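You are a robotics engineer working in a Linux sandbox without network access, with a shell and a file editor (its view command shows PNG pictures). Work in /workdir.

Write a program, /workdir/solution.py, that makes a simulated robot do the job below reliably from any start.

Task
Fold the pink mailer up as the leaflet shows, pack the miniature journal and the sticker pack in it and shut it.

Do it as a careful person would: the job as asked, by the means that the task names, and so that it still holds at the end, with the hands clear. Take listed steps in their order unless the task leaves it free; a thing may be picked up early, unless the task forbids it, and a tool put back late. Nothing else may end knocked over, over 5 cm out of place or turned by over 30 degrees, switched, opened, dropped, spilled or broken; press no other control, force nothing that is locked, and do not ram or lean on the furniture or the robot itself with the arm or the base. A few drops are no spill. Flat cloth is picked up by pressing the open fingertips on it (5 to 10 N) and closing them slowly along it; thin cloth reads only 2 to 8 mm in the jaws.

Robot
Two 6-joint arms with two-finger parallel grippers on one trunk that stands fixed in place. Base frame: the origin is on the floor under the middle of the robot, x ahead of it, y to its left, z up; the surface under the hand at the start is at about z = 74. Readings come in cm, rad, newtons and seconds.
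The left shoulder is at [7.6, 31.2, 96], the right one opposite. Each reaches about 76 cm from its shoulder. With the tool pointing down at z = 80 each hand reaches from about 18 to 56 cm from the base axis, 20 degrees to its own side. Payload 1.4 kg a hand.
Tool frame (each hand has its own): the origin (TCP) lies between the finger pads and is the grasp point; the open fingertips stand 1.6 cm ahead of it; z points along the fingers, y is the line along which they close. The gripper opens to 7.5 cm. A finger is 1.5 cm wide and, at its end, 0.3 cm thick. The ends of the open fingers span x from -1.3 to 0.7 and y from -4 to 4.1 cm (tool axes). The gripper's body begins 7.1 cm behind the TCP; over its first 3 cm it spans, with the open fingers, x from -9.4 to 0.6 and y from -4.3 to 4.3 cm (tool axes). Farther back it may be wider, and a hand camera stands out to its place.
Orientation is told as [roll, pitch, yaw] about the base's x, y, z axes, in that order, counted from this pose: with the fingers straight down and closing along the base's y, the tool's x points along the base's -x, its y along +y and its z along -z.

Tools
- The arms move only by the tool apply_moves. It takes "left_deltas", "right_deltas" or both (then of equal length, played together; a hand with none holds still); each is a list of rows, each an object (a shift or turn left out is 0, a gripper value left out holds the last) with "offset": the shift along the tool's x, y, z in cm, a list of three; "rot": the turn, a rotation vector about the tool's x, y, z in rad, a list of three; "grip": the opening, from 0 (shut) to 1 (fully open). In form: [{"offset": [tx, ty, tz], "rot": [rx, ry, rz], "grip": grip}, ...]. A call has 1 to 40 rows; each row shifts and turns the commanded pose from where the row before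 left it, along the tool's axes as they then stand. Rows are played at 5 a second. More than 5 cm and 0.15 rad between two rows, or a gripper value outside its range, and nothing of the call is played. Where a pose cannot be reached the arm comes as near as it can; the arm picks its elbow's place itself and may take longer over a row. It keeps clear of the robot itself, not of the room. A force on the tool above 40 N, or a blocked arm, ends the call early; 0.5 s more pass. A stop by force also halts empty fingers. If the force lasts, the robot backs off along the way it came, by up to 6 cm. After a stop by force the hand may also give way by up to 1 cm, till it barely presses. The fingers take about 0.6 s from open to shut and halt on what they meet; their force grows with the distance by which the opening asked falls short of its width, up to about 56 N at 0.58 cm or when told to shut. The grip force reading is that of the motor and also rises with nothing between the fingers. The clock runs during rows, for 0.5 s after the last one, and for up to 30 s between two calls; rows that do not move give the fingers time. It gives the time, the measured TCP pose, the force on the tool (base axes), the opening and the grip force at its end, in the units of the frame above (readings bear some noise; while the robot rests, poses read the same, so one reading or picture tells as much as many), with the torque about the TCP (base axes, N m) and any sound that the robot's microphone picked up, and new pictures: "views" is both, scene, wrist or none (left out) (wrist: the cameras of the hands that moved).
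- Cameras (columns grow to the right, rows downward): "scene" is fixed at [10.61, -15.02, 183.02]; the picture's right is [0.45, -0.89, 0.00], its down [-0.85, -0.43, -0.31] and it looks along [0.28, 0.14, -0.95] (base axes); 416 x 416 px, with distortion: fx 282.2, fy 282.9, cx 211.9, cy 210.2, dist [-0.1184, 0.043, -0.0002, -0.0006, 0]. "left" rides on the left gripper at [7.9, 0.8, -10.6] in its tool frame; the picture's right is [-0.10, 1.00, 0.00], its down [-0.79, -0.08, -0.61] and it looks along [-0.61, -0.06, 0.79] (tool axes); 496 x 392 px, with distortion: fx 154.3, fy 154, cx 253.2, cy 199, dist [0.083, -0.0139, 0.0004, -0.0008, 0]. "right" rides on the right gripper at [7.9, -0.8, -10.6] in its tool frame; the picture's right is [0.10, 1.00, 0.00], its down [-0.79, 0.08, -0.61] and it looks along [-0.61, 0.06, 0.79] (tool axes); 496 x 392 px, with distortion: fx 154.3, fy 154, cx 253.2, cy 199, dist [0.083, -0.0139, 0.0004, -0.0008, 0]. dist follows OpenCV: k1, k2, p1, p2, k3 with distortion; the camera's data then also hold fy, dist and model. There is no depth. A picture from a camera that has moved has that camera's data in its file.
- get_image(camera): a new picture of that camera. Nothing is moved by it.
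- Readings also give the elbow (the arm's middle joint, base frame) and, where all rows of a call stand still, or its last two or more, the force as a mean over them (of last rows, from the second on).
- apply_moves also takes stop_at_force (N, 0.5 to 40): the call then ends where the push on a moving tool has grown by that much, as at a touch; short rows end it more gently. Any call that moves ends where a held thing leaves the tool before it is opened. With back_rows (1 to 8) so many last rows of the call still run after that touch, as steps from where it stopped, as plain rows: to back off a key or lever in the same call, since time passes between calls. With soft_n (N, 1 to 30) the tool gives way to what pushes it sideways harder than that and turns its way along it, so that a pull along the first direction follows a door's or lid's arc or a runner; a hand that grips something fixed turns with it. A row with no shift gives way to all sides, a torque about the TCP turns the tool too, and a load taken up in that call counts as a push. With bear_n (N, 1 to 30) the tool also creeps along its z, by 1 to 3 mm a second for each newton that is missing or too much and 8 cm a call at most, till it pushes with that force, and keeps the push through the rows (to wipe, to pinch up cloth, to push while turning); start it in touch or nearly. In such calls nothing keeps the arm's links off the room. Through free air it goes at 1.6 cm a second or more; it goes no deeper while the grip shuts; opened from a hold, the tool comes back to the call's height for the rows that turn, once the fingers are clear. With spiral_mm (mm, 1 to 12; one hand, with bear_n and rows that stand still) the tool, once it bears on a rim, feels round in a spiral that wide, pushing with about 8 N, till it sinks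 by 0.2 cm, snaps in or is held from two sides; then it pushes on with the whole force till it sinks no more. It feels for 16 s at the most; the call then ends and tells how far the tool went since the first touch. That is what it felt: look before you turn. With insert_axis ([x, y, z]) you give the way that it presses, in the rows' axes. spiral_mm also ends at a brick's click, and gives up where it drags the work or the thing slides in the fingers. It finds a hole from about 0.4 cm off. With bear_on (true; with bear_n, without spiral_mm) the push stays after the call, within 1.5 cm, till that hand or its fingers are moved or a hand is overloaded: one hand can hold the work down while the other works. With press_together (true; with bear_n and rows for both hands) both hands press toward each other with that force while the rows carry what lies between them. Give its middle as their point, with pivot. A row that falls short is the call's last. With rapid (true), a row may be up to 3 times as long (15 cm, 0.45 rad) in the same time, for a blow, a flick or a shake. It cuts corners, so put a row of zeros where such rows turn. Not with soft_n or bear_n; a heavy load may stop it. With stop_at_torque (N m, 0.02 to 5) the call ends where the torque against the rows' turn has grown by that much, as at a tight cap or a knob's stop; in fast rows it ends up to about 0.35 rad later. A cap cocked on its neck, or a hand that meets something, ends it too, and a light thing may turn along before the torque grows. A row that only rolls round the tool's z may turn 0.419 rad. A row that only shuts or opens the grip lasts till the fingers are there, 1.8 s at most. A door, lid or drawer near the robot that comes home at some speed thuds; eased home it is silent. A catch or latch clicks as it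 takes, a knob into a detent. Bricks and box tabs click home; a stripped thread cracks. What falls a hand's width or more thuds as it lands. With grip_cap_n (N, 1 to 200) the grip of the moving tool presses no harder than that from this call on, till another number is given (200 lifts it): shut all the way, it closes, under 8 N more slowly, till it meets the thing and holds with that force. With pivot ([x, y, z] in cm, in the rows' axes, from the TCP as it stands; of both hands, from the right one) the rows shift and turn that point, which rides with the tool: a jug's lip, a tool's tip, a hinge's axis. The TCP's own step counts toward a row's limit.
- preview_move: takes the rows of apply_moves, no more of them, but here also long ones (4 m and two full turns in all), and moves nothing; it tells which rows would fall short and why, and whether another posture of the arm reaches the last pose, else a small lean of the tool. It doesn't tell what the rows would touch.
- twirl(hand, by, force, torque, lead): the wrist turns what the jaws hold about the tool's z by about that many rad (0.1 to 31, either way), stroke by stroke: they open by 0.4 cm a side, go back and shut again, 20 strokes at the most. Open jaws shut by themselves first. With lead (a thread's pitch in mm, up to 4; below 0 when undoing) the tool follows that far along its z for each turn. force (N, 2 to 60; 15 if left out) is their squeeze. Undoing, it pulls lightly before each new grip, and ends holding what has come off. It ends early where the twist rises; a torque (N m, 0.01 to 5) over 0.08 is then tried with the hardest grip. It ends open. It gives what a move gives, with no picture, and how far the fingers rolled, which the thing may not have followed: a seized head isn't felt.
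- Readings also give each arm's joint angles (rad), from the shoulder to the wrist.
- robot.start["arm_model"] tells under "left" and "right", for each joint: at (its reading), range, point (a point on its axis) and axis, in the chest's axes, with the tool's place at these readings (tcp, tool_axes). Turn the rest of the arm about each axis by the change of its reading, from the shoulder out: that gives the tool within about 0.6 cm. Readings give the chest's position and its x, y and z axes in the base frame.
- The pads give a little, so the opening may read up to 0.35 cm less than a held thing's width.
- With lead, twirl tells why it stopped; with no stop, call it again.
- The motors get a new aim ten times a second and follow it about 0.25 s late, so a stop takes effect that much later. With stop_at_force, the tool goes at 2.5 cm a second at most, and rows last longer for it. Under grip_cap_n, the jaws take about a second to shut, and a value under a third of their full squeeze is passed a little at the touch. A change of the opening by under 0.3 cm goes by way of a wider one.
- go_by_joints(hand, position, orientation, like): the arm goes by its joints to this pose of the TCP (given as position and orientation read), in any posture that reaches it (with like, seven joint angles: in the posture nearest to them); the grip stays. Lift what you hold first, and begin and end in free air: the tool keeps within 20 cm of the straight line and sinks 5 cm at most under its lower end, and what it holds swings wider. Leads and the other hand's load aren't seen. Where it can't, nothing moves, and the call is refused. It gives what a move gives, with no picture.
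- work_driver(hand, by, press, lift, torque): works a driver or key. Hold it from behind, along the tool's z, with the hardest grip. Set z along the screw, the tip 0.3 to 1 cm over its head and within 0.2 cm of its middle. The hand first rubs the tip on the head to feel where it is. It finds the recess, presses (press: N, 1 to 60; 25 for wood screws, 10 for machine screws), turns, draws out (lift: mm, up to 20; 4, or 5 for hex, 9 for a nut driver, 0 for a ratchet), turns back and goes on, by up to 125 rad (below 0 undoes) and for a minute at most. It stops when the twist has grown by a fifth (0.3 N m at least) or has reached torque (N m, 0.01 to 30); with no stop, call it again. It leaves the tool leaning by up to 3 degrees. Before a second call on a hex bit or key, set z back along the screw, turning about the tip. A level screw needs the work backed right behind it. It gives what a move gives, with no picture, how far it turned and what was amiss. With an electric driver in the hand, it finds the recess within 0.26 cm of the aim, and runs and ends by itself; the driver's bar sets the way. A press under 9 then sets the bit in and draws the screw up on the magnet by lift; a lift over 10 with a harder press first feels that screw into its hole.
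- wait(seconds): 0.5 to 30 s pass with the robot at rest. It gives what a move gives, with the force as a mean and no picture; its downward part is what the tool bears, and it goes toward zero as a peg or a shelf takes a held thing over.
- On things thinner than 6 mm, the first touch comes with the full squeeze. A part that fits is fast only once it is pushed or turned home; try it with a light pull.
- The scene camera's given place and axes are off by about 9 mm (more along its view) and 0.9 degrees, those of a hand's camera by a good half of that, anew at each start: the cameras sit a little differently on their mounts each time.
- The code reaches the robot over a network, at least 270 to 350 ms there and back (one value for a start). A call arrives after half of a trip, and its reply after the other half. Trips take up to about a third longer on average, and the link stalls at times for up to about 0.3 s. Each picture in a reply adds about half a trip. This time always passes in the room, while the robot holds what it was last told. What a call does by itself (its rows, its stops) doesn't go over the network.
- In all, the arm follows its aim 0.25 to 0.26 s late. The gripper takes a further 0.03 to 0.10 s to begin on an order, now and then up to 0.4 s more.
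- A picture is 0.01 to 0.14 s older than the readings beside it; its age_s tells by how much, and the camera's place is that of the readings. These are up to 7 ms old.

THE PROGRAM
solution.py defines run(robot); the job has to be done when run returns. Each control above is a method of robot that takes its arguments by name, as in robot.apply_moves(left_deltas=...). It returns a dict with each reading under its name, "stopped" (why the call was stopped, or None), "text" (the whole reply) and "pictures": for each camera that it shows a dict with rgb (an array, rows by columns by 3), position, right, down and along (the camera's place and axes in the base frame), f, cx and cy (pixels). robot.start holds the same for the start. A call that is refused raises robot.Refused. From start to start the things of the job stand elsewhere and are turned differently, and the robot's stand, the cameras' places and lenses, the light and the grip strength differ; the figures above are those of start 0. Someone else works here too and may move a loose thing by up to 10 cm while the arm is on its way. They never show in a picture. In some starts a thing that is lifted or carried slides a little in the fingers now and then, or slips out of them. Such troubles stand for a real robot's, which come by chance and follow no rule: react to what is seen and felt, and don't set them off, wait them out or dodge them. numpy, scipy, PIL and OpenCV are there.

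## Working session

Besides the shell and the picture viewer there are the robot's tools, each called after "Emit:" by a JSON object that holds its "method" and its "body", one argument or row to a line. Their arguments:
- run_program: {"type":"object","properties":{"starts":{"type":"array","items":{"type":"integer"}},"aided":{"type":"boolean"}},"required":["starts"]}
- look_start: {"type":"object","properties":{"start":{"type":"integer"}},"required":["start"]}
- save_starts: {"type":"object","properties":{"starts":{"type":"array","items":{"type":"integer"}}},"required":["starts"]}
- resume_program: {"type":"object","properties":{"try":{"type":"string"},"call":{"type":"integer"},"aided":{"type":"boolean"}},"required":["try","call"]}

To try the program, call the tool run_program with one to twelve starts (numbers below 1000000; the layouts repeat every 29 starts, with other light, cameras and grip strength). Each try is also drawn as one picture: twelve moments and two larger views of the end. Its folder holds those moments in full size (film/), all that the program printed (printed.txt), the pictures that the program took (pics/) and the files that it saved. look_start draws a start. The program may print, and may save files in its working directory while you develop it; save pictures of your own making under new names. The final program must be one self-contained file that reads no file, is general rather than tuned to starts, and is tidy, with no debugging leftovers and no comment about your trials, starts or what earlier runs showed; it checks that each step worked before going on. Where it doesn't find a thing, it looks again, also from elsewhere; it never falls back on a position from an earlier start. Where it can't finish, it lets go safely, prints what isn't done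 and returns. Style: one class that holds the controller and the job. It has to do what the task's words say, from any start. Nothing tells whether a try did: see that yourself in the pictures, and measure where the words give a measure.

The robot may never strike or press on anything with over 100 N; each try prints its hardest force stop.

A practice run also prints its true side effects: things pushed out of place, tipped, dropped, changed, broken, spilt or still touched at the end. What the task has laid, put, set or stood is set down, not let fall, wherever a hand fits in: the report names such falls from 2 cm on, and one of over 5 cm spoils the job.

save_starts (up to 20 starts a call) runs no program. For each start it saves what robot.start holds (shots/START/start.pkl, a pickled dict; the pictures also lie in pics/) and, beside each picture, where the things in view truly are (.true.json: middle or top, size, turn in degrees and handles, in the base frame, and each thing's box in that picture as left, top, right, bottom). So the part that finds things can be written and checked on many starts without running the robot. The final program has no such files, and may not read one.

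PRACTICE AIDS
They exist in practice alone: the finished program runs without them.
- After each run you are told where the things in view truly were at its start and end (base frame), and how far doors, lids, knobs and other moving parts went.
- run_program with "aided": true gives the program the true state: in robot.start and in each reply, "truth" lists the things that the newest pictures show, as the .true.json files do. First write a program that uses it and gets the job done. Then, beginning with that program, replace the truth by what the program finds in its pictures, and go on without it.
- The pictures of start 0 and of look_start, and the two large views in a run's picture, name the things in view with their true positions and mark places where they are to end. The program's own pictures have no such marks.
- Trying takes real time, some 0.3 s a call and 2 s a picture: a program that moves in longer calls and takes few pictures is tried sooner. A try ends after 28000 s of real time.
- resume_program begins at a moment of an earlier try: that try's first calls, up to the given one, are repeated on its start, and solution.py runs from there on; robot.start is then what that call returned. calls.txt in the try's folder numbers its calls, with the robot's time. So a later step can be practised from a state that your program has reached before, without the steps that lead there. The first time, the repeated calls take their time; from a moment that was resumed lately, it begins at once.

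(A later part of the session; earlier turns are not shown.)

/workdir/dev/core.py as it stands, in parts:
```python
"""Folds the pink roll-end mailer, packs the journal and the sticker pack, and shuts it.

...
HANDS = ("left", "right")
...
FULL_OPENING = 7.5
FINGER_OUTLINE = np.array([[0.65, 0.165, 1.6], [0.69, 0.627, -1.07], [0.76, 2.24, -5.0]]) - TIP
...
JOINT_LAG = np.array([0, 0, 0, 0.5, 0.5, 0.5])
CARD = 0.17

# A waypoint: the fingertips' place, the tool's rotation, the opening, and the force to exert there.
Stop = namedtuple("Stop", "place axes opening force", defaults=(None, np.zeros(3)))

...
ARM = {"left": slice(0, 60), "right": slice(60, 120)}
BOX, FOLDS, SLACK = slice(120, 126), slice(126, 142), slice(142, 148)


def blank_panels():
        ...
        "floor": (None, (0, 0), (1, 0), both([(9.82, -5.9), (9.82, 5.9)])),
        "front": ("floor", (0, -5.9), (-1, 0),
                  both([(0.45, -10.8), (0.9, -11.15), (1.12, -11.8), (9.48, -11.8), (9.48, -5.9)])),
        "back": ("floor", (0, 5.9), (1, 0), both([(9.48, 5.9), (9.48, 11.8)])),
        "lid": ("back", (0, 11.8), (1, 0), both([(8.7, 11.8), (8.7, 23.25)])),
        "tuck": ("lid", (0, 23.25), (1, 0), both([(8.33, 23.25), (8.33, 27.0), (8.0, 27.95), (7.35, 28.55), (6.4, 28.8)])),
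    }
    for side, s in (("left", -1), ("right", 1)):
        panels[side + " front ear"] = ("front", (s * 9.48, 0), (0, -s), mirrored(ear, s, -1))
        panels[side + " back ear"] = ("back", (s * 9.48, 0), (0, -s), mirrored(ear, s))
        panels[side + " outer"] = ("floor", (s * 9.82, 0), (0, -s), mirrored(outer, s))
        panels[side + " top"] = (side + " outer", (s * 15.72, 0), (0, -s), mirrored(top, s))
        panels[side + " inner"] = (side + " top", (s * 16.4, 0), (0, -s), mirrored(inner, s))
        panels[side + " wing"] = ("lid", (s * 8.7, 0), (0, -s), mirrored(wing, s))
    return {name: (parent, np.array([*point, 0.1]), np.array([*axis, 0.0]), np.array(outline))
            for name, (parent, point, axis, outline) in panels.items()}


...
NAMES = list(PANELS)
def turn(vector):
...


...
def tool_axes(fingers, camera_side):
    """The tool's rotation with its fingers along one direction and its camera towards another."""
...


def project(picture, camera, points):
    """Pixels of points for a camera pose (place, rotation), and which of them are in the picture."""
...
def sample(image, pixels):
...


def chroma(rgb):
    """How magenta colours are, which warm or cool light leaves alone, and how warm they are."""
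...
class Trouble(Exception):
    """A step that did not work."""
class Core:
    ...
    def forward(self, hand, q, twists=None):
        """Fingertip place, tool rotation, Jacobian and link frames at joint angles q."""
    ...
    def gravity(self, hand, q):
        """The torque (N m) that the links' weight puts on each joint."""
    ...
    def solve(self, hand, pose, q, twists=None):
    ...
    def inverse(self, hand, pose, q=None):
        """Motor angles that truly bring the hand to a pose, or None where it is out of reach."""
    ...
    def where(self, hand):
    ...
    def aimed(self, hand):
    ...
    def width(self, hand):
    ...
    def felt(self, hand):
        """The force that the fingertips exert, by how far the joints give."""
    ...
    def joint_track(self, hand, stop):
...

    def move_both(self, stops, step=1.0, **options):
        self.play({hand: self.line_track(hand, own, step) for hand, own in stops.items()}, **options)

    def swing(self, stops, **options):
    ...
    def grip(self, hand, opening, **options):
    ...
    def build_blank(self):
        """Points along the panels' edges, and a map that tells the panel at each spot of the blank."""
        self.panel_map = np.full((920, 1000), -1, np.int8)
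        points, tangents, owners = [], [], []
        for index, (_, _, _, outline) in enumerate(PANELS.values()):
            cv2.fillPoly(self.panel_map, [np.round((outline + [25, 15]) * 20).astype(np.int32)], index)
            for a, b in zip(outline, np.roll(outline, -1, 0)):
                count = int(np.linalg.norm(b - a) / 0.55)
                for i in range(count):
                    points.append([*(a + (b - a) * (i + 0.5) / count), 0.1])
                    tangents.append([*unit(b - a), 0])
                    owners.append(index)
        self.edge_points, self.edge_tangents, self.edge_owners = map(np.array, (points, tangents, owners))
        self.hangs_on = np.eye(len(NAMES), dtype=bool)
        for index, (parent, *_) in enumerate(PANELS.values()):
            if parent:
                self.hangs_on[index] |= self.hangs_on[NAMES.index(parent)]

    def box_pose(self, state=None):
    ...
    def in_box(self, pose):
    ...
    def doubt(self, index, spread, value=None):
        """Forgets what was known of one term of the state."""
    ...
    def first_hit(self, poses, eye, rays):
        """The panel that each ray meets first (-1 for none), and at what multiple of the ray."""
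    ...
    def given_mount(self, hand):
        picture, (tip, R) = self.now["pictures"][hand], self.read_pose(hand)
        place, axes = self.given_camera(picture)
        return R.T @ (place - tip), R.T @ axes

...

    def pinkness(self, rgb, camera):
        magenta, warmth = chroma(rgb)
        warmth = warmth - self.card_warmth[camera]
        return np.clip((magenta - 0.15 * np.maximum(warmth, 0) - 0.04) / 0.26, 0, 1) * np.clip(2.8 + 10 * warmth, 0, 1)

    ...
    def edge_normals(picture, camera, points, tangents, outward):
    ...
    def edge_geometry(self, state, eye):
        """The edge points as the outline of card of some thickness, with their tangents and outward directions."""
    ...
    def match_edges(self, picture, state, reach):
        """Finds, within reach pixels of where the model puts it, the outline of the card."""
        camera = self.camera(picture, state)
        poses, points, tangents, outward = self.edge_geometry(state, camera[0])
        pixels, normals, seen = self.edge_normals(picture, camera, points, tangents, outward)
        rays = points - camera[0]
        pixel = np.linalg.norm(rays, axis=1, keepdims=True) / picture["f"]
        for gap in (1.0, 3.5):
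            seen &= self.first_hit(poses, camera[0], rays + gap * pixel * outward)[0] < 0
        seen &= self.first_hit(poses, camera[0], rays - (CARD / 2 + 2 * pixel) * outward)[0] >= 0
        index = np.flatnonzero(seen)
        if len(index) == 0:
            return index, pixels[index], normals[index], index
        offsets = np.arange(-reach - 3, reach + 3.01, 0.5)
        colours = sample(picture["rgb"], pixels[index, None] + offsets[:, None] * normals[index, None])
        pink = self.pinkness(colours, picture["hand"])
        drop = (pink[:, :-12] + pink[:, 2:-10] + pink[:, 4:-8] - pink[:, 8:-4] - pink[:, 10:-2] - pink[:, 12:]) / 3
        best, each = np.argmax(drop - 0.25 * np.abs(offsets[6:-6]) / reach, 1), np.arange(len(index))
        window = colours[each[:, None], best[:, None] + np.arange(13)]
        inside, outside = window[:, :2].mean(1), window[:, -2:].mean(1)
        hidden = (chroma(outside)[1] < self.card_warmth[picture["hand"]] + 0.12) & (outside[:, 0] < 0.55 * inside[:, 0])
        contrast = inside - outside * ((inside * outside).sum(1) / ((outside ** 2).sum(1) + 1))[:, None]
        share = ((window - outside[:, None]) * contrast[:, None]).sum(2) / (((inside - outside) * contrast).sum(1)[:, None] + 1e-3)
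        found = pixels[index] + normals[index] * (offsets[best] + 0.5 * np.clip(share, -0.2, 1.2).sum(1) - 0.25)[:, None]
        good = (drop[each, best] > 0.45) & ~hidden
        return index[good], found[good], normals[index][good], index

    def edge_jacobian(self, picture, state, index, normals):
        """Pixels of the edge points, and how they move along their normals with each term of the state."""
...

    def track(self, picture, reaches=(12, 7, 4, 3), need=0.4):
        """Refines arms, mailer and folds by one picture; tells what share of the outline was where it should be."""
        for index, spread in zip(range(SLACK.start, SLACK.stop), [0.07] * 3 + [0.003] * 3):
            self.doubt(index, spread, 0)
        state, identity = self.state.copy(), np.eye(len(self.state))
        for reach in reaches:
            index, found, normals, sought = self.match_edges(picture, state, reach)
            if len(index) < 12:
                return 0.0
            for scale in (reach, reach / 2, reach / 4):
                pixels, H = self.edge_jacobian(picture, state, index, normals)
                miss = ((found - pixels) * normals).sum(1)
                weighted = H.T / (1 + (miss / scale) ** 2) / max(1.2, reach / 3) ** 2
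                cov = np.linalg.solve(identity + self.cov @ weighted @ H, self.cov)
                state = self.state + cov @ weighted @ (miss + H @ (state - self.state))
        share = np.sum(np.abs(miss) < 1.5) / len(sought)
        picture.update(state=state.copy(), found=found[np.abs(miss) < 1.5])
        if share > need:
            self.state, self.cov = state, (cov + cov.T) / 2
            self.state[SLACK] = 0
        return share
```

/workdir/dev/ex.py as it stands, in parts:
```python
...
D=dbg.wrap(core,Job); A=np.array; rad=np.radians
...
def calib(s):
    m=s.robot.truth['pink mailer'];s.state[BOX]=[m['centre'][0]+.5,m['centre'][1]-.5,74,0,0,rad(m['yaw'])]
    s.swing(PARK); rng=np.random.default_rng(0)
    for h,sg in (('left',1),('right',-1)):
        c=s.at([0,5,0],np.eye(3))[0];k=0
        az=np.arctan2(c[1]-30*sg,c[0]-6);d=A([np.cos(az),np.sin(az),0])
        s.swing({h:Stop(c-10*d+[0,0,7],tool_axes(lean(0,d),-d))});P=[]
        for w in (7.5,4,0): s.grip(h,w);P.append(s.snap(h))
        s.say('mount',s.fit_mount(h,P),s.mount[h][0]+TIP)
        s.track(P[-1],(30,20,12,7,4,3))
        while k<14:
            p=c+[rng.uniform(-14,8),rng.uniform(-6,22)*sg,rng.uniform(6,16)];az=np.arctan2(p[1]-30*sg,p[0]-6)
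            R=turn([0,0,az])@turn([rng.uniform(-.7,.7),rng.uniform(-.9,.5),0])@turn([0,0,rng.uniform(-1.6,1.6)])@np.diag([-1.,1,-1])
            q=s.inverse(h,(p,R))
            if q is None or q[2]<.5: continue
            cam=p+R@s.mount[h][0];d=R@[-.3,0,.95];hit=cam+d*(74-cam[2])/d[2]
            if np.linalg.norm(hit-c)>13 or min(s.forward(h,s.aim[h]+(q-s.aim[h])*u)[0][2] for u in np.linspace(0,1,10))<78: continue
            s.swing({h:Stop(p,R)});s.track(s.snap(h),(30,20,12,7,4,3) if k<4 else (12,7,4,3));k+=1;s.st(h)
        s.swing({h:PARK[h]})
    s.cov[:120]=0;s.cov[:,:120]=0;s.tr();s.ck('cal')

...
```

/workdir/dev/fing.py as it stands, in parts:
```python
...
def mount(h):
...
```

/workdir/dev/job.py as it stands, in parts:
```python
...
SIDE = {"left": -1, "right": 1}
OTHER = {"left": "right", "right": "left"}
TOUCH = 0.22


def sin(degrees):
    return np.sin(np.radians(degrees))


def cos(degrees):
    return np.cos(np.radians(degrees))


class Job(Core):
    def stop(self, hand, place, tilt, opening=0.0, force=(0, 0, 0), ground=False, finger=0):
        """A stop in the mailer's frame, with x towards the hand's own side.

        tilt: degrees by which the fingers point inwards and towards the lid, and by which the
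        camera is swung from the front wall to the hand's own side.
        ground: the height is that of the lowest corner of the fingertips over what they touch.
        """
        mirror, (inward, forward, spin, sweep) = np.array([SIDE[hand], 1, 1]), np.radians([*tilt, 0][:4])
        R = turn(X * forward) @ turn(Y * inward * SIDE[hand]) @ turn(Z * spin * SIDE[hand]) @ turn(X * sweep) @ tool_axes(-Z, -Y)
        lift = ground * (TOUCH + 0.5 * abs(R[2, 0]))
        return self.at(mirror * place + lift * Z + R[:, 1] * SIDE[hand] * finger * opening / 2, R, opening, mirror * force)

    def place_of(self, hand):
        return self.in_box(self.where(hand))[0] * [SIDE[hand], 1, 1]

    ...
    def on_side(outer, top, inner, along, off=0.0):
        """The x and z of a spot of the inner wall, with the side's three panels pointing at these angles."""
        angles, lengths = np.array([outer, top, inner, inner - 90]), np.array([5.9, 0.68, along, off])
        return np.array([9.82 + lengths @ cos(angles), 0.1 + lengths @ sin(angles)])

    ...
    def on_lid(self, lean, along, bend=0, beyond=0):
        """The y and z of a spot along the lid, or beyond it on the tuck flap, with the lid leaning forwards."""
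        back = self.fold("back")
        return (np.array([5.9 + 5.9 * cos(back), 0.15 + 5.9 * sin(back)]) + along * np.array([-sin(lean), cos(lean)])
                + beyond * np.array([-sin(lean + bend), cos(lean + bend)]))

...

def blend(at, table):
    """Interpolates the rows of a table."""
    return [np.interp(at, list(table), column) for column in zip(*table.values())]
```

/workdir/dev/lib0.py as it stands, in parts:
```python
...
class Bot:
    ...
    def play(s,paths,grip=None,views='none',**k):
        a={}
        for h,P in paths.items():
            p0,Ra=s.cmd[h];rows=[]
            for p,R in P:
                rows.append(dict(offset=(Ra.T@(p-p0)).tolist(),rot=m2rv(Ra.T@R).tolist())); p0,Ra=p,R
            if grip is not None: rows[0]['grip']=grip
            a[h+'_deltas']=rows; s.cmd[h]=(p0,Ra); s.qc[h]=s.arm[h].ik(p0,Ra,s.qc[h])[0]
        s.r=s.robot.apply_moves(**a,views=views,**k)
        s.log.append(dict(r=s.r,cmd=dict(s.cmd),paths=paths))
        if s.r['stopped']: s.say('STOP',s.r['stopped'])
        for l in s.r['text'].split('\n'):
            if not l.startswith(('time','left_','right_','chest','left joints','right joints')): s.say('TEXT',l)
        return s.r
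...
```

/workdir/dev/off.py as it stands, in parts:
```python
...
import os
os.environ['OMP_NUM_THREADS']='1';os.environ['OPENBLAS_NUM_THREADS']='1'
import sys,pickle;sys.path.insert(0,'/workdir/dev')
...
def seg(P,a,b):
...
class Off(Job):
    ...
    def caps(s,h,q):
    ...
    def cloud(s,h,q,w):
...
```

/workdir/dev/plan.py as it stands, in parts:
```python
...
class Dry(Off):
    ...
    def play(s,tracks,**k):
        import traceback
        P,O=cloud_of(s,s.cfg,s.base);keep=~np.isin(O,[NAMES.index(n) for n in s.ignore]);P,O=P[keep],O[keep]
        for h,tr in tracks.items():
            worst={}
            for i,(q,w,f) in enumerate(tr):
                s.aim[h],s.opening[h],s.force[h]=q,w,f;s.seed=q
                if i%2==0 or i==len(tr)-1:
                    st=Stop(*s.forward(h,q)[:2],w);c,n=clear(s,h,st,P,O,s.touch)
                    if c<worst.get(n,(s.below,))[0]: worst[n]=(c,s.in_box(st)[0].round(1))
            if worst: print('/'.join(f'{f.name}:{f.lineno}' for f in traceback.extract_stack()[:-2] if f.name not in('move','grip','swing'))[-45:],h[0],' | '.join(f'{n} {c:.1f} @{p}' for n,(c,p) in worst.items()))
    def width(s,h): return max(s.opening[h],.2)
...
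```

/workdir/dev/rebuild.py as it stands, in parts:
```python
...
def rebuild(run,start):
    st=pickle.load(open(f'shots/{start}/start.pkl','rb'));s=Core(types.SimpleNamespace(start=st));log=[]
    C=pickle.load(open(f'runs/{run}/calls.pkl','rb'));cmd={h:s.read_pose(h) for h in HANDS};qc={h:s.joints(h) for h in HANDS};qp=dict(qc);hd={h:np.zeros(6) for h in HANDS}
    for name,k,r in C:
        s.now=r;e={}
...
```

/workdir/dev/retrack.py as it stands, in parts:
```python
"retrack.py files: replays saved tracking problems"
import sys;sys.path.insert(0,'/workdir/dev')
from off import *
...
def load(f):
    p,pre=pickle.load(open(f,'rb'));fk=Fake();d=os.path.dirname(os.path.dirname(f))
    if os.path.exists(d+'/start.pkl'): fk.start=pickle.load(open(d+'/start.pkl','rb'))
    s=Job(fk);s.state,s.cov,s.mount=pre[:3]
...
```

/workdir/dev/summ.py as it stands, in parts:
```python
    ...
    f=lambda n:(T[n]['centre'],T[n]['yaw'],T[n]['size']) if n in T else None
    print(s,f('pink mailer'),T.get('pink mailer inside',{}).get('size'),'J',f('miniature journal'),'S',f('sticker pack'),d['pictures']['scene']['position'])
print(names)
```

View /workdir/view/a.png

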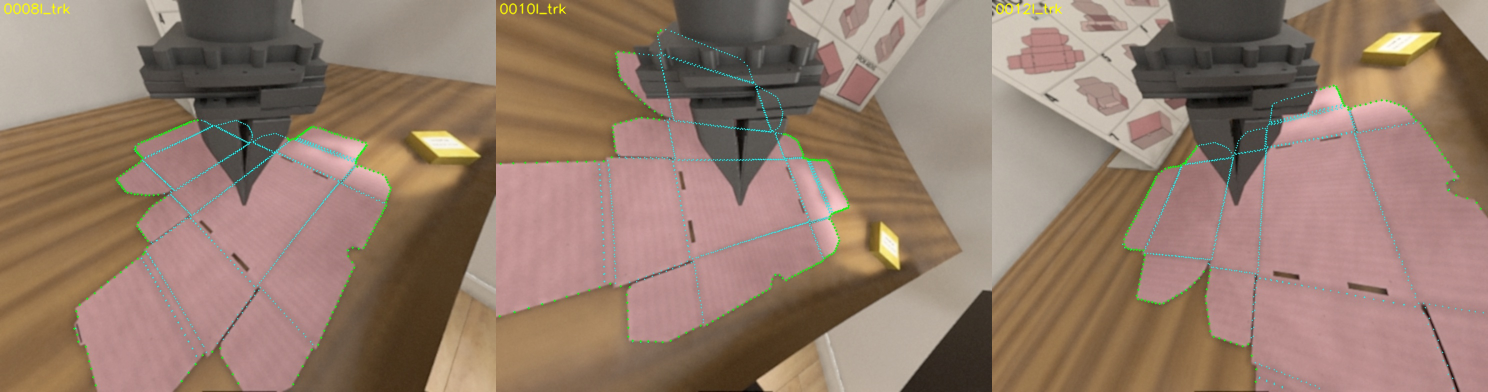

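```bash
cd /workdir; mkdir -p dev/old; cp dev/core.py dev/job.py dev/dbg.py dev/ex.py dev/old/
python3 - <<'E'
import re
f='/workdir/dev/core.py';s=open(f).read()
s=s.replace('''    def pinkness(self, rgb, camera):''','''    def behind_gripper(self, picture, camera, points):
        """Which points the hand's own gripper hides from its camera."""
        place, axes = self.mount[picture["hand"]]
        rays = (points - camera[0]) @ camera[1] @ axes.T
        share = (FINGER_OUTLINE[0, 0] - place[0]) / np.minimum(rays[..., 0], -1e-6)
        aside, along = place[1] + share * rays[..., 1], place[2] + share * rays[..., 2]
        jaw = picture["width"] / 2
        return (share < 1) & (np.abs(aside) < np.interp(along, [-6.6, -6.5, -2.7, 0.2, 0.3], [6.5, jaw + 2.5, jaw + 0.9, jaw + 0.4, 0]))

    def top_view(self, picture):
        """The colours that a picture gives to the table's cells, and which cells it shows."""
        camera, points = self.camera(picture), np.dstack([TABLE, np.full(TABLE.shape[:2], self.state[BOX][2])])
        pixels, seen = project(picture, camera, points)
        return sample(cv2.GaussianBlur(picture["rgb"], (0, 0), 0.8), pixels), seen & ~self.behind_gripper(picture, camera, points)

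    def pinkness(self, rgb, camera):''')
s=s.replace('''        rays = points - camera[0]
        pixel = np''','''        seen &= ~self.behind_gripper(picture, camera, points)
        rays = points - camera[0]
        pixel = np''')
s=s.replace('''def track(self, picture, reaches=(12, 7, 4, 3), need=0.4):''','''def track(self, picture, reaches=(12, 7, 4, 3), need=0.4, guess=None):''')
s=s.replace('''        state, identity = self.state.copy(), np.eye(len(self.state))
''','''        state, identity = self.state.copy() if guess is None else guess, np.eye(len(self.state))
''')
s=s.replace('''CARD = 0.17
''','''CARD = 0.17
CELL = 0.25
TABLE = np.stack(np.meshgrid(np.arange(0, 92, CELL), np.arange(-72, 72, CELL), indexing="ij"), -1)
''')
s=s.replace('''slice(142, 148)
''','''slice(142, 148)
PLACING = [120, 121, 125]
''')
s+='''
    def on_blank(self, points, placing):
        """Which spots of the table the flat blank covers when it lies at a placing (x, y, yaw)."""
        local = (points - placing[:2]) @ turn([0, 0, placing[2]])[:2, :2]
        cell = np.clip((local + [25, 15]) * 20 + 0.5, 0, [999, 919]).astype(int)
        return self.panel_map[cell[..., 1], cell[..., 0]] >= 0

    def find_blank(self, picture):
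        """Seeks the flat blank all over the table, and learns its colour in this camera."""
        colours, seen = self.top_view(picture)
        magenta, warmth = chroma(colours)
        pink = seen & (magenta > 0.15)
        evidence, around = (2.0 * pink - seen)[::4, ::4].astype(np.float32), np.moveaxis(np.mgrid[-30:31, -30:31], 0, -1)
        yaws = np.radians(np.arange(-270, 90, 4))
        scores = np.array([cv2.filter2D(evidence, -1, self.on_blank(around, [0, 0, yaw]).astype(np.float32),
                                        borderType=cv2.BORDER_CONSTANT) for yaw in yaws])
        for _ in range(3):
            best = np.unravel_index(scores.argmax(), scores.shape)
            if scores[best] < 150:
                break
            guess = self.state.copy()
            guess[PLACING] = *TABLE[::4, ::4][best[1:]], yaws[best[0]]
            self.card_warmth[picture["hand"]] = np.median(warmth[pink & self.on_blank(TABLE, guess[PLACING])])
            guess[PLACING[2]] = np.unwrap([self.state[PLACING[2]], guess[PLACING[2]]])[1]
            if self.track(picture, (20, 12, 7, 4, 3), 0.55, guess) > 0.55:
                return True
            scores[np.cos(yaws - yaws[best[0]]) > 0.85] = 0
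        return False
'''
open(f,'w').write(s)
E
cat > /tmp/design.py <<'E'
import sys;sys.path.insert(0,'/workdir/dev')
from plan import *
s=Off(40,0);h='left';rng=np.random.default_rng(1);pic=dict(s.robot.start['pictures'][h],hand=h,width=0)
seed=[-.5,.6,1.6,.6,1.57,0]
def Hof(q,hd):
    pic.update(q=q,heading=hd);cam=s.camera(pic);poses,P,T,O=s.edge_geometry(s.state,cam[0]);px,n,seen=s.edge_normals(pic,cam,P,T,O)
    seen&=~s.behind_gripper(pic,cam,P);rays=P-cam[0];seen&=s.first_hit(poses,cam[0],rays+.5*O)[0]<0
    i=np.flatnonzero(seen)
    if len(i)<110: return None
    return s.edge_jacobian(pic,s.state,i,n[i])[1]
def ok(q,zmin):
    if q is None or q[2]<.5 or abs(q[4]-1.57)>1.25 or abs(q[3])>1.38 or abs(q[5])>1.85: return False
    C,r,n=s.cloud(h,q,0);n=A(n);c=s.caps(h,q)
    return (C[:,0]+r).max()<54 and (C[:,1]+r).max()<46 and (C[:,2]-r).min()>74+zmin and np.maximum(C[:,0]-r-18,C[:,2]-r-98)[n!='fore'].min()>0 and (C[:,1]-r).min()>-14 and min(seg(A(c['cam'][:2]),*c[k][:2]).min()-c[k][2]-2.2 for k in('fore','link'))>2
def tipH(q,hd):
    tip,_,J,fr=s.forward(h,q);tw=[np.block([[R,np.cross(R.T,tip-p).T],[np.zeros((3,3)),R]]) for p,R in fr]
    H=np.zeros((3,148));H[:,:60]=np.hstack([J,J*s.gravity(h,q),J*hd,*tw])[:3];H[:,120:123]=-np.eye(3);H[:,123:126]=-np.cross(np.eye(3),tip-s.state[120:123]).T;return H
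def draw(zs): return [int(rng.integers(-4,25)),int(rng.integers(-12,13)),int(rng.integers(*zs))],[5*int(rng.integers(-3,13)),5*int(rng.integers(-3,11)),10*int(rng.integers(-8,13))]
G=[]
while len(G)<150:
    p,t=draw((0,12));p[1]=int(rng.integers(-8,12));q=s.inverse(h,s.stop(h,p,t),seed)
    if q is not None and t[0]>=0 and t[1]>=0 and t[2]<=90: G.append(tipH(q,rng.choice([-1.,1],6)))
G=np.vstack(G)
def pool(n,zs,zmin):
    C=[]
    while len(C)<n:
        p,t=draw(zs);q=s.inverse(h,s.stop(h,p,t),seed)
        if ok(q,zmin) and Hof(q,np.ones(6)) is not None: C.append((p,t,q))
    return C
cov=s.cov.copy();I=np.eye(148)
def upd(cov,H):
    c=cov.copy();c[142:]=0;c[:,142:]=0;c[142:,142:]=np.diag(A([.07]*3+[.003]*3)**2);return np.linalg.solve(I+c@H.T@H/1.5**2,c)
sc=lambda c:np.sqrt(((G@c)*G).sum()/150)
q0=s.inverse(h,s.stop(h,[12,3,18],(10,0,0)),seed);cov=upd(cov,Hof(q0,np.ones(6)));print(sc(cov))
def rows(a,b): return len(s.joint_track(h,Stop(*s.forward(h,b)[:2])))
for n,C,zm in ((5,pool(150,(9,22),8),7),(10,pool(250,(4,18),3.9),3.5)):
  cov[120,120]+=9;cov[121,121]+=9;cov[125,125]+=.04
  for k in range(n):
    best=None;s.aim[h]=q0;s0=sc(cov)
    for p,t,q in C:
        if np.abs(q-q0).min()<.02: continue
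        c=upd(cov,Hof(q,np.sign(q-q0)));v=(sc(c)-s0)/(4+.2*rows(q0,q))
        if (best is None or v<best[0]) and all(ok(q0+(q-q0)*u,zm) for u in (.2,.35,.5,.65,.8)): best=(v,p,t,q,c)
    print((*best[1],*best[2]),round(sc(best[4]),3),rows(q0,best[3]),flush=True);q0=best[3];cov=best[4]
E
time python3 /tmp/design.py
```

```text
0.8242769438597675
(12, 0, 18, 0, 5, 10) 0.75 7
(15, 0, 11, 55, 20, 20) 0.468 16
(12, -1, 12, 50, 50, -60) 0.351 15
(0, 7, 10, 0, 40, -60) 0.288 15
(23, -2, 16, 0, 20, -70) 0.244 14
(23, -2, 9, 10, 20, -50) 0.297 8
(-1, -1, 5, 10, 15, 20) 0.23 17
(12, -6, 10, 0, 50, 60) 0.193 15
(6, 10, 6, 25, 50, 40) 0.177 11
(20, 1, 10, 50, 5, 70) 0.159 16
(19, -9, 17, 25, 25, 70) 0.149 11
(10, -11, 8, 30, 0, 90) 0.14 9
(3, -3, 6, 40, 35, -40) 0.13 24
(14, 2, 10, 55, -5, -60) 0.121 16
(12, -1, 11, 60, 35, -70) 0.115 10
real	0m50.191s
user	0m49.912s
sys	0m0.100s
```

```bash
cd /workdir; python3 - <<'E'
import re
f='/workdir/dev/job.py';s=open(f).read()
s=re.sub(r";self\.(st|tr|est|see)\([^()]*\)","",s)
for n in "holding_side pinch_side on_ears hold_ears press_ears crease_side outside_wall".split():
    s=re.sub(rf"    def {n}\(.*?\n\n(?=    def |    @|    [A-Z]|\n)","",s,flags=re.S)
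s=s.replace('''

def blend(at, table):
    """Interpolates the rows of a table."""
    return [np.interp(at, list(table), column) for column in zip(*table.values())]
''','')
s=s.replace('''class Job(Core):
''','''def blend(at, table):
    """Interpolates the rows of a table."""
    return [np.interp(at, list(table), column) for column in zip(*table.values())]


def tilted(hand, tilt):
    """A tool's rotation in the mailer's frame.

    tilt: degrees by which the fingers point inwards and towards the lid, by which the camera is swung
    from the front wall to the hand's own side, and by which the fingers then point away from the camera.
    """
    inward, forward, spin, sweep = np.radians([*tilt, 0][:4])
    return turn(X * forward) @ turn(Y * inward * SIDE[hand]) @ turn(Z * spin * SIDE[hand]) @ turn(X * sweep) @ tool_axes(-Z, -Y)


class Job(Core):
''')
a=s.index('        """A stop in the mailer');b=s.index('        lift = ground')
s=s[:a]+'''        """A stop in the mailer's frame, with x towards the hand's own side.

        ground: the height is that of the lowest corner of the fingertips over what they touch.
        finger: 1 or -1 where the place is that of one fingertip.
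        """
        mirror, R = np.array([SIDE[hand], 1, 1]), tilted(hand, tilt)
'''+s[b:]
s=s.replace('''TOUCH = 0.22
''','''TOUCH = 0.22
AHEAD = -np.pi / 2

# Views of the blank that tell the most about an arm's errors: the fingertips' place, then the tilt.
FIRST_VIEWS = [(12, 0, 18, 0, 5, 10), (15, 0, 11, 55, 20, 20), (12, -1, 12, 50, 50, -60), (0, 7, 10, 0, 40, -60),
               (23, -2, 16, 0, 20, -70)]
CLOSE_VIEWS = [(23, -2, 9, 10, 20, -50), (-1, -1, 5, 10, 15, 20), (12, -6, 10, 0, 50, 60), (6, 10, 6, 25, 50, 40),
               (20, 1, 10, 50, 5, 70), (19, -9, 17, 25, 25, 70), (10, -11, 8, 30, 0, 90), (3, -3, 6, 40, 35, -40),
               (14, 2, 10, 55, -5, -60), (12, -1, 11, 60, 35, -70)]
''')
s=s.replace('''    def place_of(self''','''    def over(self, hand, place, tilt, opening=0.0, force=(0, 0, 0)):
        """A stop in the base frame, with the height counted from the table."""
        return Stop(place + self.state[BOX][2] * Z, turn(Z * AHEAD) @ tilted(hand, tilt), opening, np.array(force))

    def parked(self, hand):
        return self.over(hand, [33, -33 * SIDE[hand], 20], (0, 5, 0))

    def survey(self):
        """Finds the blank, and by it and by the fingers the errors of the arms and their cameras."""
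        self.swing({hand: self.parked(hand) for hand in HANDS})
        for index, spread in zip(PLACING, (30, 30, 3)):
            self.doubt(index, spread)
        for hand in HANDS:
            for x, y in ((40, 12), (33, 4), (44, 20), (40, -2)):
                self.swing({hand: self.over(hand, [x, -y * SIDE[hand], 20], (12, 0, 0))})
                overview = self.snap(hand)
                guesses = self.guess_blank(overview)
                if guesses:
                    break
            else:
                raise Trouble("the mailer's blank is not to be seen")
            middle = guesses[0][:2] + turn(Z * guesses[0][2])[:2, 1] * 4
            self.swing({hand: self.over(hand, [np.clip(middle[0] - 8, 30, 44), middle[1], 8], (20, 0, 0))})
            pictures = []
            for opening in (FULL_OPENING, 4, 0):
                self.grip(hand, opening)
                pictures.append(self.snap(hand))
            self.fit_mount(hand, pictures)
            if not self.find_blank(overview):
                raise Trouble("the mailer's blank is not as expected")
            self.track(pictures[-1], WIDE)
            for x, y, z, *tilt in FIRST_VIEWS:
                self.swing({hand: self.over(hand, [40 + y, np.clip(middle[1], -6, 6) - x * SIDE[hand], z], tilt)})
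                picture = self.snap(hand)
                self.track(picture, WIDE, 0.55) > 0.55 or self.find_blank(picture)
            self.swing({hand: self.parked(hand)})
            self.track(self.snap(hand), WIDE, 0.55)

    def place_of(self''')
open(f,'w').write(s)
f='/workdir/dev/core.py';s=open(f).read()
a=s.index('    def find_blank')
s=s[:a]+'''    def guess_blank(self, picture):
        """The likeliest placings of the flat blank anywhere on the table; also learns its colour in this camera."""
        colours, seen = self.top_view(picture)
        magenta, warmth = chroma(colours)
        pink = seen & (magenta > 0.15)
        evidence, around = (2.0 * pink - seen)[::4, ::4].astype(np.float32), np.moveaxis(np.mgrid[-30:31, -30:31], 0, -1)
        yaws, guesses = AHEAD + np.radians(np.arange(-180, 180, 4)), []
        scores = np.array([cv2.filter2D(evidence, -1, self.on_blank(around, [0, 0, yaw]).astype(np.float32),
                                        borderType=cv2.BORDER_CONSTANT) for yaw in yaws])
        while len(guesses) < 3 and scores.max() > 300:
            k, *cell = np.unravel_index(scores.argmax(), scores.shape)
            guesses.append(np.r_[TABLE[::4, ::4][tuple(cell)], np.unwrap([self.state[BOX][5], yaws[k]])[1]])
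            scores[np.cos(yaws - yaws[k]) > 0.85] = 0
        if guesses:
            self.card_warmth[picture["hand"]] = np.median(warmth[pink & self.on_blank(TABLE, guesses[0])])
        return guesses

    def find_blank(self, picture):
        for placing in self.guess_blank(picture):
            guess = self.state.copy()
            guess[PLACING] = placing
            if self.track(picture, WIDE, 0.55, guess) > 0.55:
                return True
        return False
'''
s=s.replace('''CELL = 0.25
''','''CELL = 0.25
WIDE = (24, 12, 7, 4, 3)
''')
open(f,'w').write(s)
E
cat > dev/dbg.py <<'E'
"""Development wrapper: logs calls, pictures with model overlay, and checkpoints for resume."""
import os
os.environ['OMP_NUM_THREADS']='1';os.environ['OPENBLAS_NUM_THREADS']='1'
import pickle,time,traceback,numpy as np,cv2
np.set_printoptions(precision=2,suppress=True,linewidth=200)
SH={'front wall':'F','back wall':'B','lid':'lid','tuck flap':'tuck'}
for s in ('left','right'):
    for a,b in (('front ear','fe'),('back ear','be'),('outer wall','o'),('wall top','t'),('inner wall','i'),('lid wing','w')): SH[s+' '+a]=s[0].upper()+b
FULL={'F':'front','B':'back','lid':'lid','tuck':'tuck',**{a[0].upper()+b:a+' '+c for a in ('left','right') for b,c in dict(fe='front ear',be='back ear',o='outer',t='top',i='inner',w='wing').items()}}
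def V(v,d=1): return '('+' '.join(f'{a:.{d}f}' for a in v)+')'
class Rob:
    def __init__(s,r):
        s.r=r;s.start=r.start;s.Refused=r.Refused;s.n=0;s.f=open('log.txt','w');s.truth={};s.calls=[];s.fresh={};s.note(r.start)
    def say(s,*a): print(f'[{s.n}]',*a,file=s.f,flush=True)
    def note(s,r):
        s.fresh={t['name']:t for t in r.get('truth') or []};s.truth.update(s.fresh)
    def __getattr__(s,name):
        def f(**k):
            r=getattr(s.r,name)(**k);s.n+=1;s.note(r)
            s.calls.append((name,k,{a:b for a,b in r.items() if a not in('pictures','text')}))
            for l in r['text'].split('\n'):
                if l and not l.startswith(('time','left_','right_','chest','left joints','right joints','pictures','taken')): s.say('TEXT',l[:250])
            return r
        return f
def caller():
    F=[f for f in traceback.extract_stack() if 'dbg.py' not in f.filename and f.name not in('move','grip','swing','move_both','<lambda>','<genexpr>','<listcomp>')]
    return f'{F[-1].name}:{F[-1].lineno}'
def wrap(M,Base):
    class Dbg(Base):
        def __init__(s,robot,ck=None):
            robot=Rob(robot);s.t0=time.time();os.makedirs('ov',exist_ok=True);robot.say('BEGIN',time.strftime('%X'))
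            if ck:
                d=pickle.load(open(ck,'rb'));robot.n=d.pop('_n');robot.start=d.pop('_start');now=robot.r.start
                Base.__init__(s,robot);s.__dict__.update(d)
                if 'left_position' in now: s.now=now
            else: Base.__init__(s,robot)
            pickle.dump(robot.start,open('start.pkl','wb'));s.shown={}
        def say(s,*a): s.robot.say(*a)
        def ck(s,name):
            d={k:v for k,v in s.__dict__.items() if k not in('robot','t0','look','panel_map','edge_points','edge_tangents','edge_owners')};d['_n']=s.robot.n;d['_start']=s.robot.start
            pickle.dump(d,open(f'ck_{name}.pkl','wb'));s.shown={};s.say('CK',name,'t',s.now['time'],'real',round(time.time()-s.t0),s.news())
        def news(s):
            "what the truth says that has changed"
            T=s.robot.fresh;o=[]
            for n,k in (('pink mailer','M'),('miniature journal','J'),('sticker pack','P')):
                if n in T:
                    m=T[n];v=np.r_[m['centre'],m['yaw'],m['tilt']]
                    if k not in s.shown or (np.abs(v-s.shown[k])>[.25,.25,.25,1.5,1.5]).any(): s.shown[k]=v;o.append(k+V(v-[0,0,74,0,0]))
            for a,b in SH.items():
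                t=T.get('pink mailer '+a)
                if t and abs(t['now']-s.shown.get(b,0))>2.4: s.shown[b]=t['now'];o.append(f"{b}={t['now']:.0f}")
            return ' '.join(o)
        def tr(s,label=''): s.shown={};s.say(label,'TRUE',s.news())
        def hs(s,h):
            p=s.in_box(s.where(h))[0];e=p-s.in_box(s.aimed(h))[0];f=s.box_pose()[1].T@s.felt(h)
            return h[0].upper()+V(p)+(' e'+V(e) if np.abs(e).max()>.3 else '')+(' f'+V(f,0) if np.abs(f).max()>1.5 else '')+f" w{s.width(h):.2f}/{s.now[h+'_finger_force']:.1f}"
        def st(s,h,label=''): s.say(label,s.hs(h))
        def play(s,tracks,**k):
            try: Base.play(s,tracks,**k)
            finally: s.say('.',caller(),*[s.hs(h) for h in tracks],'|',s.news())
        def dwell(s,*a): Base.dwell(s,*a);s.say('. dwell |',s.news())
        def ests(s,state=None):
            st=s.state if state is None else state
            return V([*st[M.BOX][:3]-[0,0,74],np.degrees(st[M.BOX][5])])+' '+' '.join(f'{k}={np.degrees(st[M.FOLDS][M.NAMES.index(n)-1]):.0f}~{np.degrees(np.sqrt(v)):.0f}' for k,n in FULL.items() if (v:=s.cov[M.FOLDS,M.FOLDS].diagonal()[M.NAMES.index(n)-1])>0)
        def est(s): s.say('EST',s.ests())
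        def overlay(s,p,label='',state=None):
            im=cv2.resize(p['rgb'][...,::-1],None,fx=2,fy=2,interpolation=cv2.INTER_CUBIC);im=cv2.LUT(im,(255*(np.arange(256)/255)**.75).astype(np.uint8))
            if state is not None:
                cam=s.camera(p,state);poses,P,_,_=s.edge_geometry(state,cam[0]);uv,ok=M.project(p,cam,P)
                ok&=s.first_hit(poses,cam[0],P-cam[0])[1]>.97
                for u in uv[ok]: cv2.circle(im,tuple(int(a) for a in u*2+1),1,(255,255,0),-1)
                for u in p.get('found',[]): cv2.circle(im,tuple(int(a) for a in u*2+1),2,(0,255,0),-1)
            if p['rgb'].shape[0]!=p['rgb'].shape[1]: im=cv2.rotate(im,cv2.ROTATE_180)
            cv2.imwrite(f"ov/{p.get('n',s.robot.n):04d}{p.get('hand','s')[0]}{label}.jpg",im)
        def pre(s): return s.state.copy(),s.cov.astype(np.float32),dict(s.mount),dict(s.card_warmth)
        def snap(s,h):
            p=Base.snap(s,h);p['n']=s.robot.n;p['truth']=s.robot.fresh;s.overlay(p);pickle.dump((p,s.pre()),open(f"ov/{p['n']:04d}.pkl",'wb'));return p
        def fit_mount(s,h,P): r=Base.fit_mount(s,h,P);s.say('mount',round(r,2),s.mount[h][0]+M.TIP);return r
        def track(s,p,*a,**k):
            pre=s.pre();r=Base.track(s,p,*a,**k);s.overlay(p,'',p.get('state',s.state));pickle.dump((p,pre),open(f"ov/{p['n']:04d}.pkl",'wb'))
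            s.say('track',caller(),p['hand'][0],round(float(r),2),s.ests(),'|',s.news());return r
        def see(s,label,*cams):
            for c in cams or ('left','right'):
                p=Base.snap(s,c) if c!='scene' else s.robot.get_image(camera=c)['pictures'][c];s.overlay(p,'_'+label)
            s.tr(label)
        def guard(s,f):
            try: f(s)
            except Exception as e: s.say('EXC',repr(e)[:300],[f'{f.name}:{f.lineno}' for f in traceback.extract_tb(e.__traceback__)][1:])
            pickle.dump(s.robot.calls,open('calls.pkl','wb'));s.say('END t',s.now['time'],'real',round(time.time()-s.t0),time.strftime('%X'))
    return Dbg
E
cat > solution.py <<'E'
import sys; sys.path.insert(0,'/workdir/dev')
from ex import *
def exp(s):
    s.survey();s.ck('survey')
def run(robot): D(robot).guard(exp)
E
grep -n "def " dev/job.py | wc -l; df -h /workdir | tail -1; du -sh runs; python3 - <<'E'
import sys;sys.path.insert(0,'/workdir/dev')
from plan import *
s=Dry(40,0)
for h in HANDS:
  for x,y in ((40, 12), (33, 4), (44, 20), (40, -2)): print(s.inverse(h,s.over(h,[x,-y*SIDE[h],20],(12,0,0))))
  print(s.inverse(h,s.parked(h)))
  for y in (-15,15): print(s.inverse(h,s.over(h,[44,y,8],(20,0,0))))
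E
```

```text
53
/dev/vda        252G  2.5G   79G   3% /
821M	runs
[0.35 0.53 1.27 1.27 1.37 0.36]
[0.61 0.41 1.45 1.17 1.4  0.63]
[0.15 0.63 1.11 1.37 1.36 0.15]
[0.63 0.88 0.67 1.46 1.4  0.64]
[-0.1   0.09  1.82  1.15  1.56 -0.1 ]
None
[0.2  0.72 1.47 0.88 1.23 0.22]
[0.35 0.53 1.27 1.27 1.37 0.36]
[0.61 0.41 1.45 1.17 1.4  0.63]
[0.15 0.63 1.11 1.37 1.36 0.15]
[0.63 0.88 0.67 1.46 1.4  0.64]
[-0.1   0.09  1.82  1.15  1.56 -0.1 ]
[0.2  0.72 1.47 0.88 1.23 0.22]
None
```

```bash
cd /workdir; python3 - <<'E'
f='/workdir/dev/job.py';s=open(f).read()
s=s.replace('''            self.swing({hand: self.over(hand, [np.clip(middle[0] - 8, 30, 44), middle[1], 8], (20, 0, 0))})
''','''            aside = np.clip(3 - middle[1] * SIDE[hand], -3, 25)
            self.swing({hand: self.over(hand, [np.clip(middle[0] - 8, 30, 43), -aside * SIDE[hand], 8], (20, 5, 0))})
''')
open(f,'w').write(s)
E
```

```text
(no output)
```

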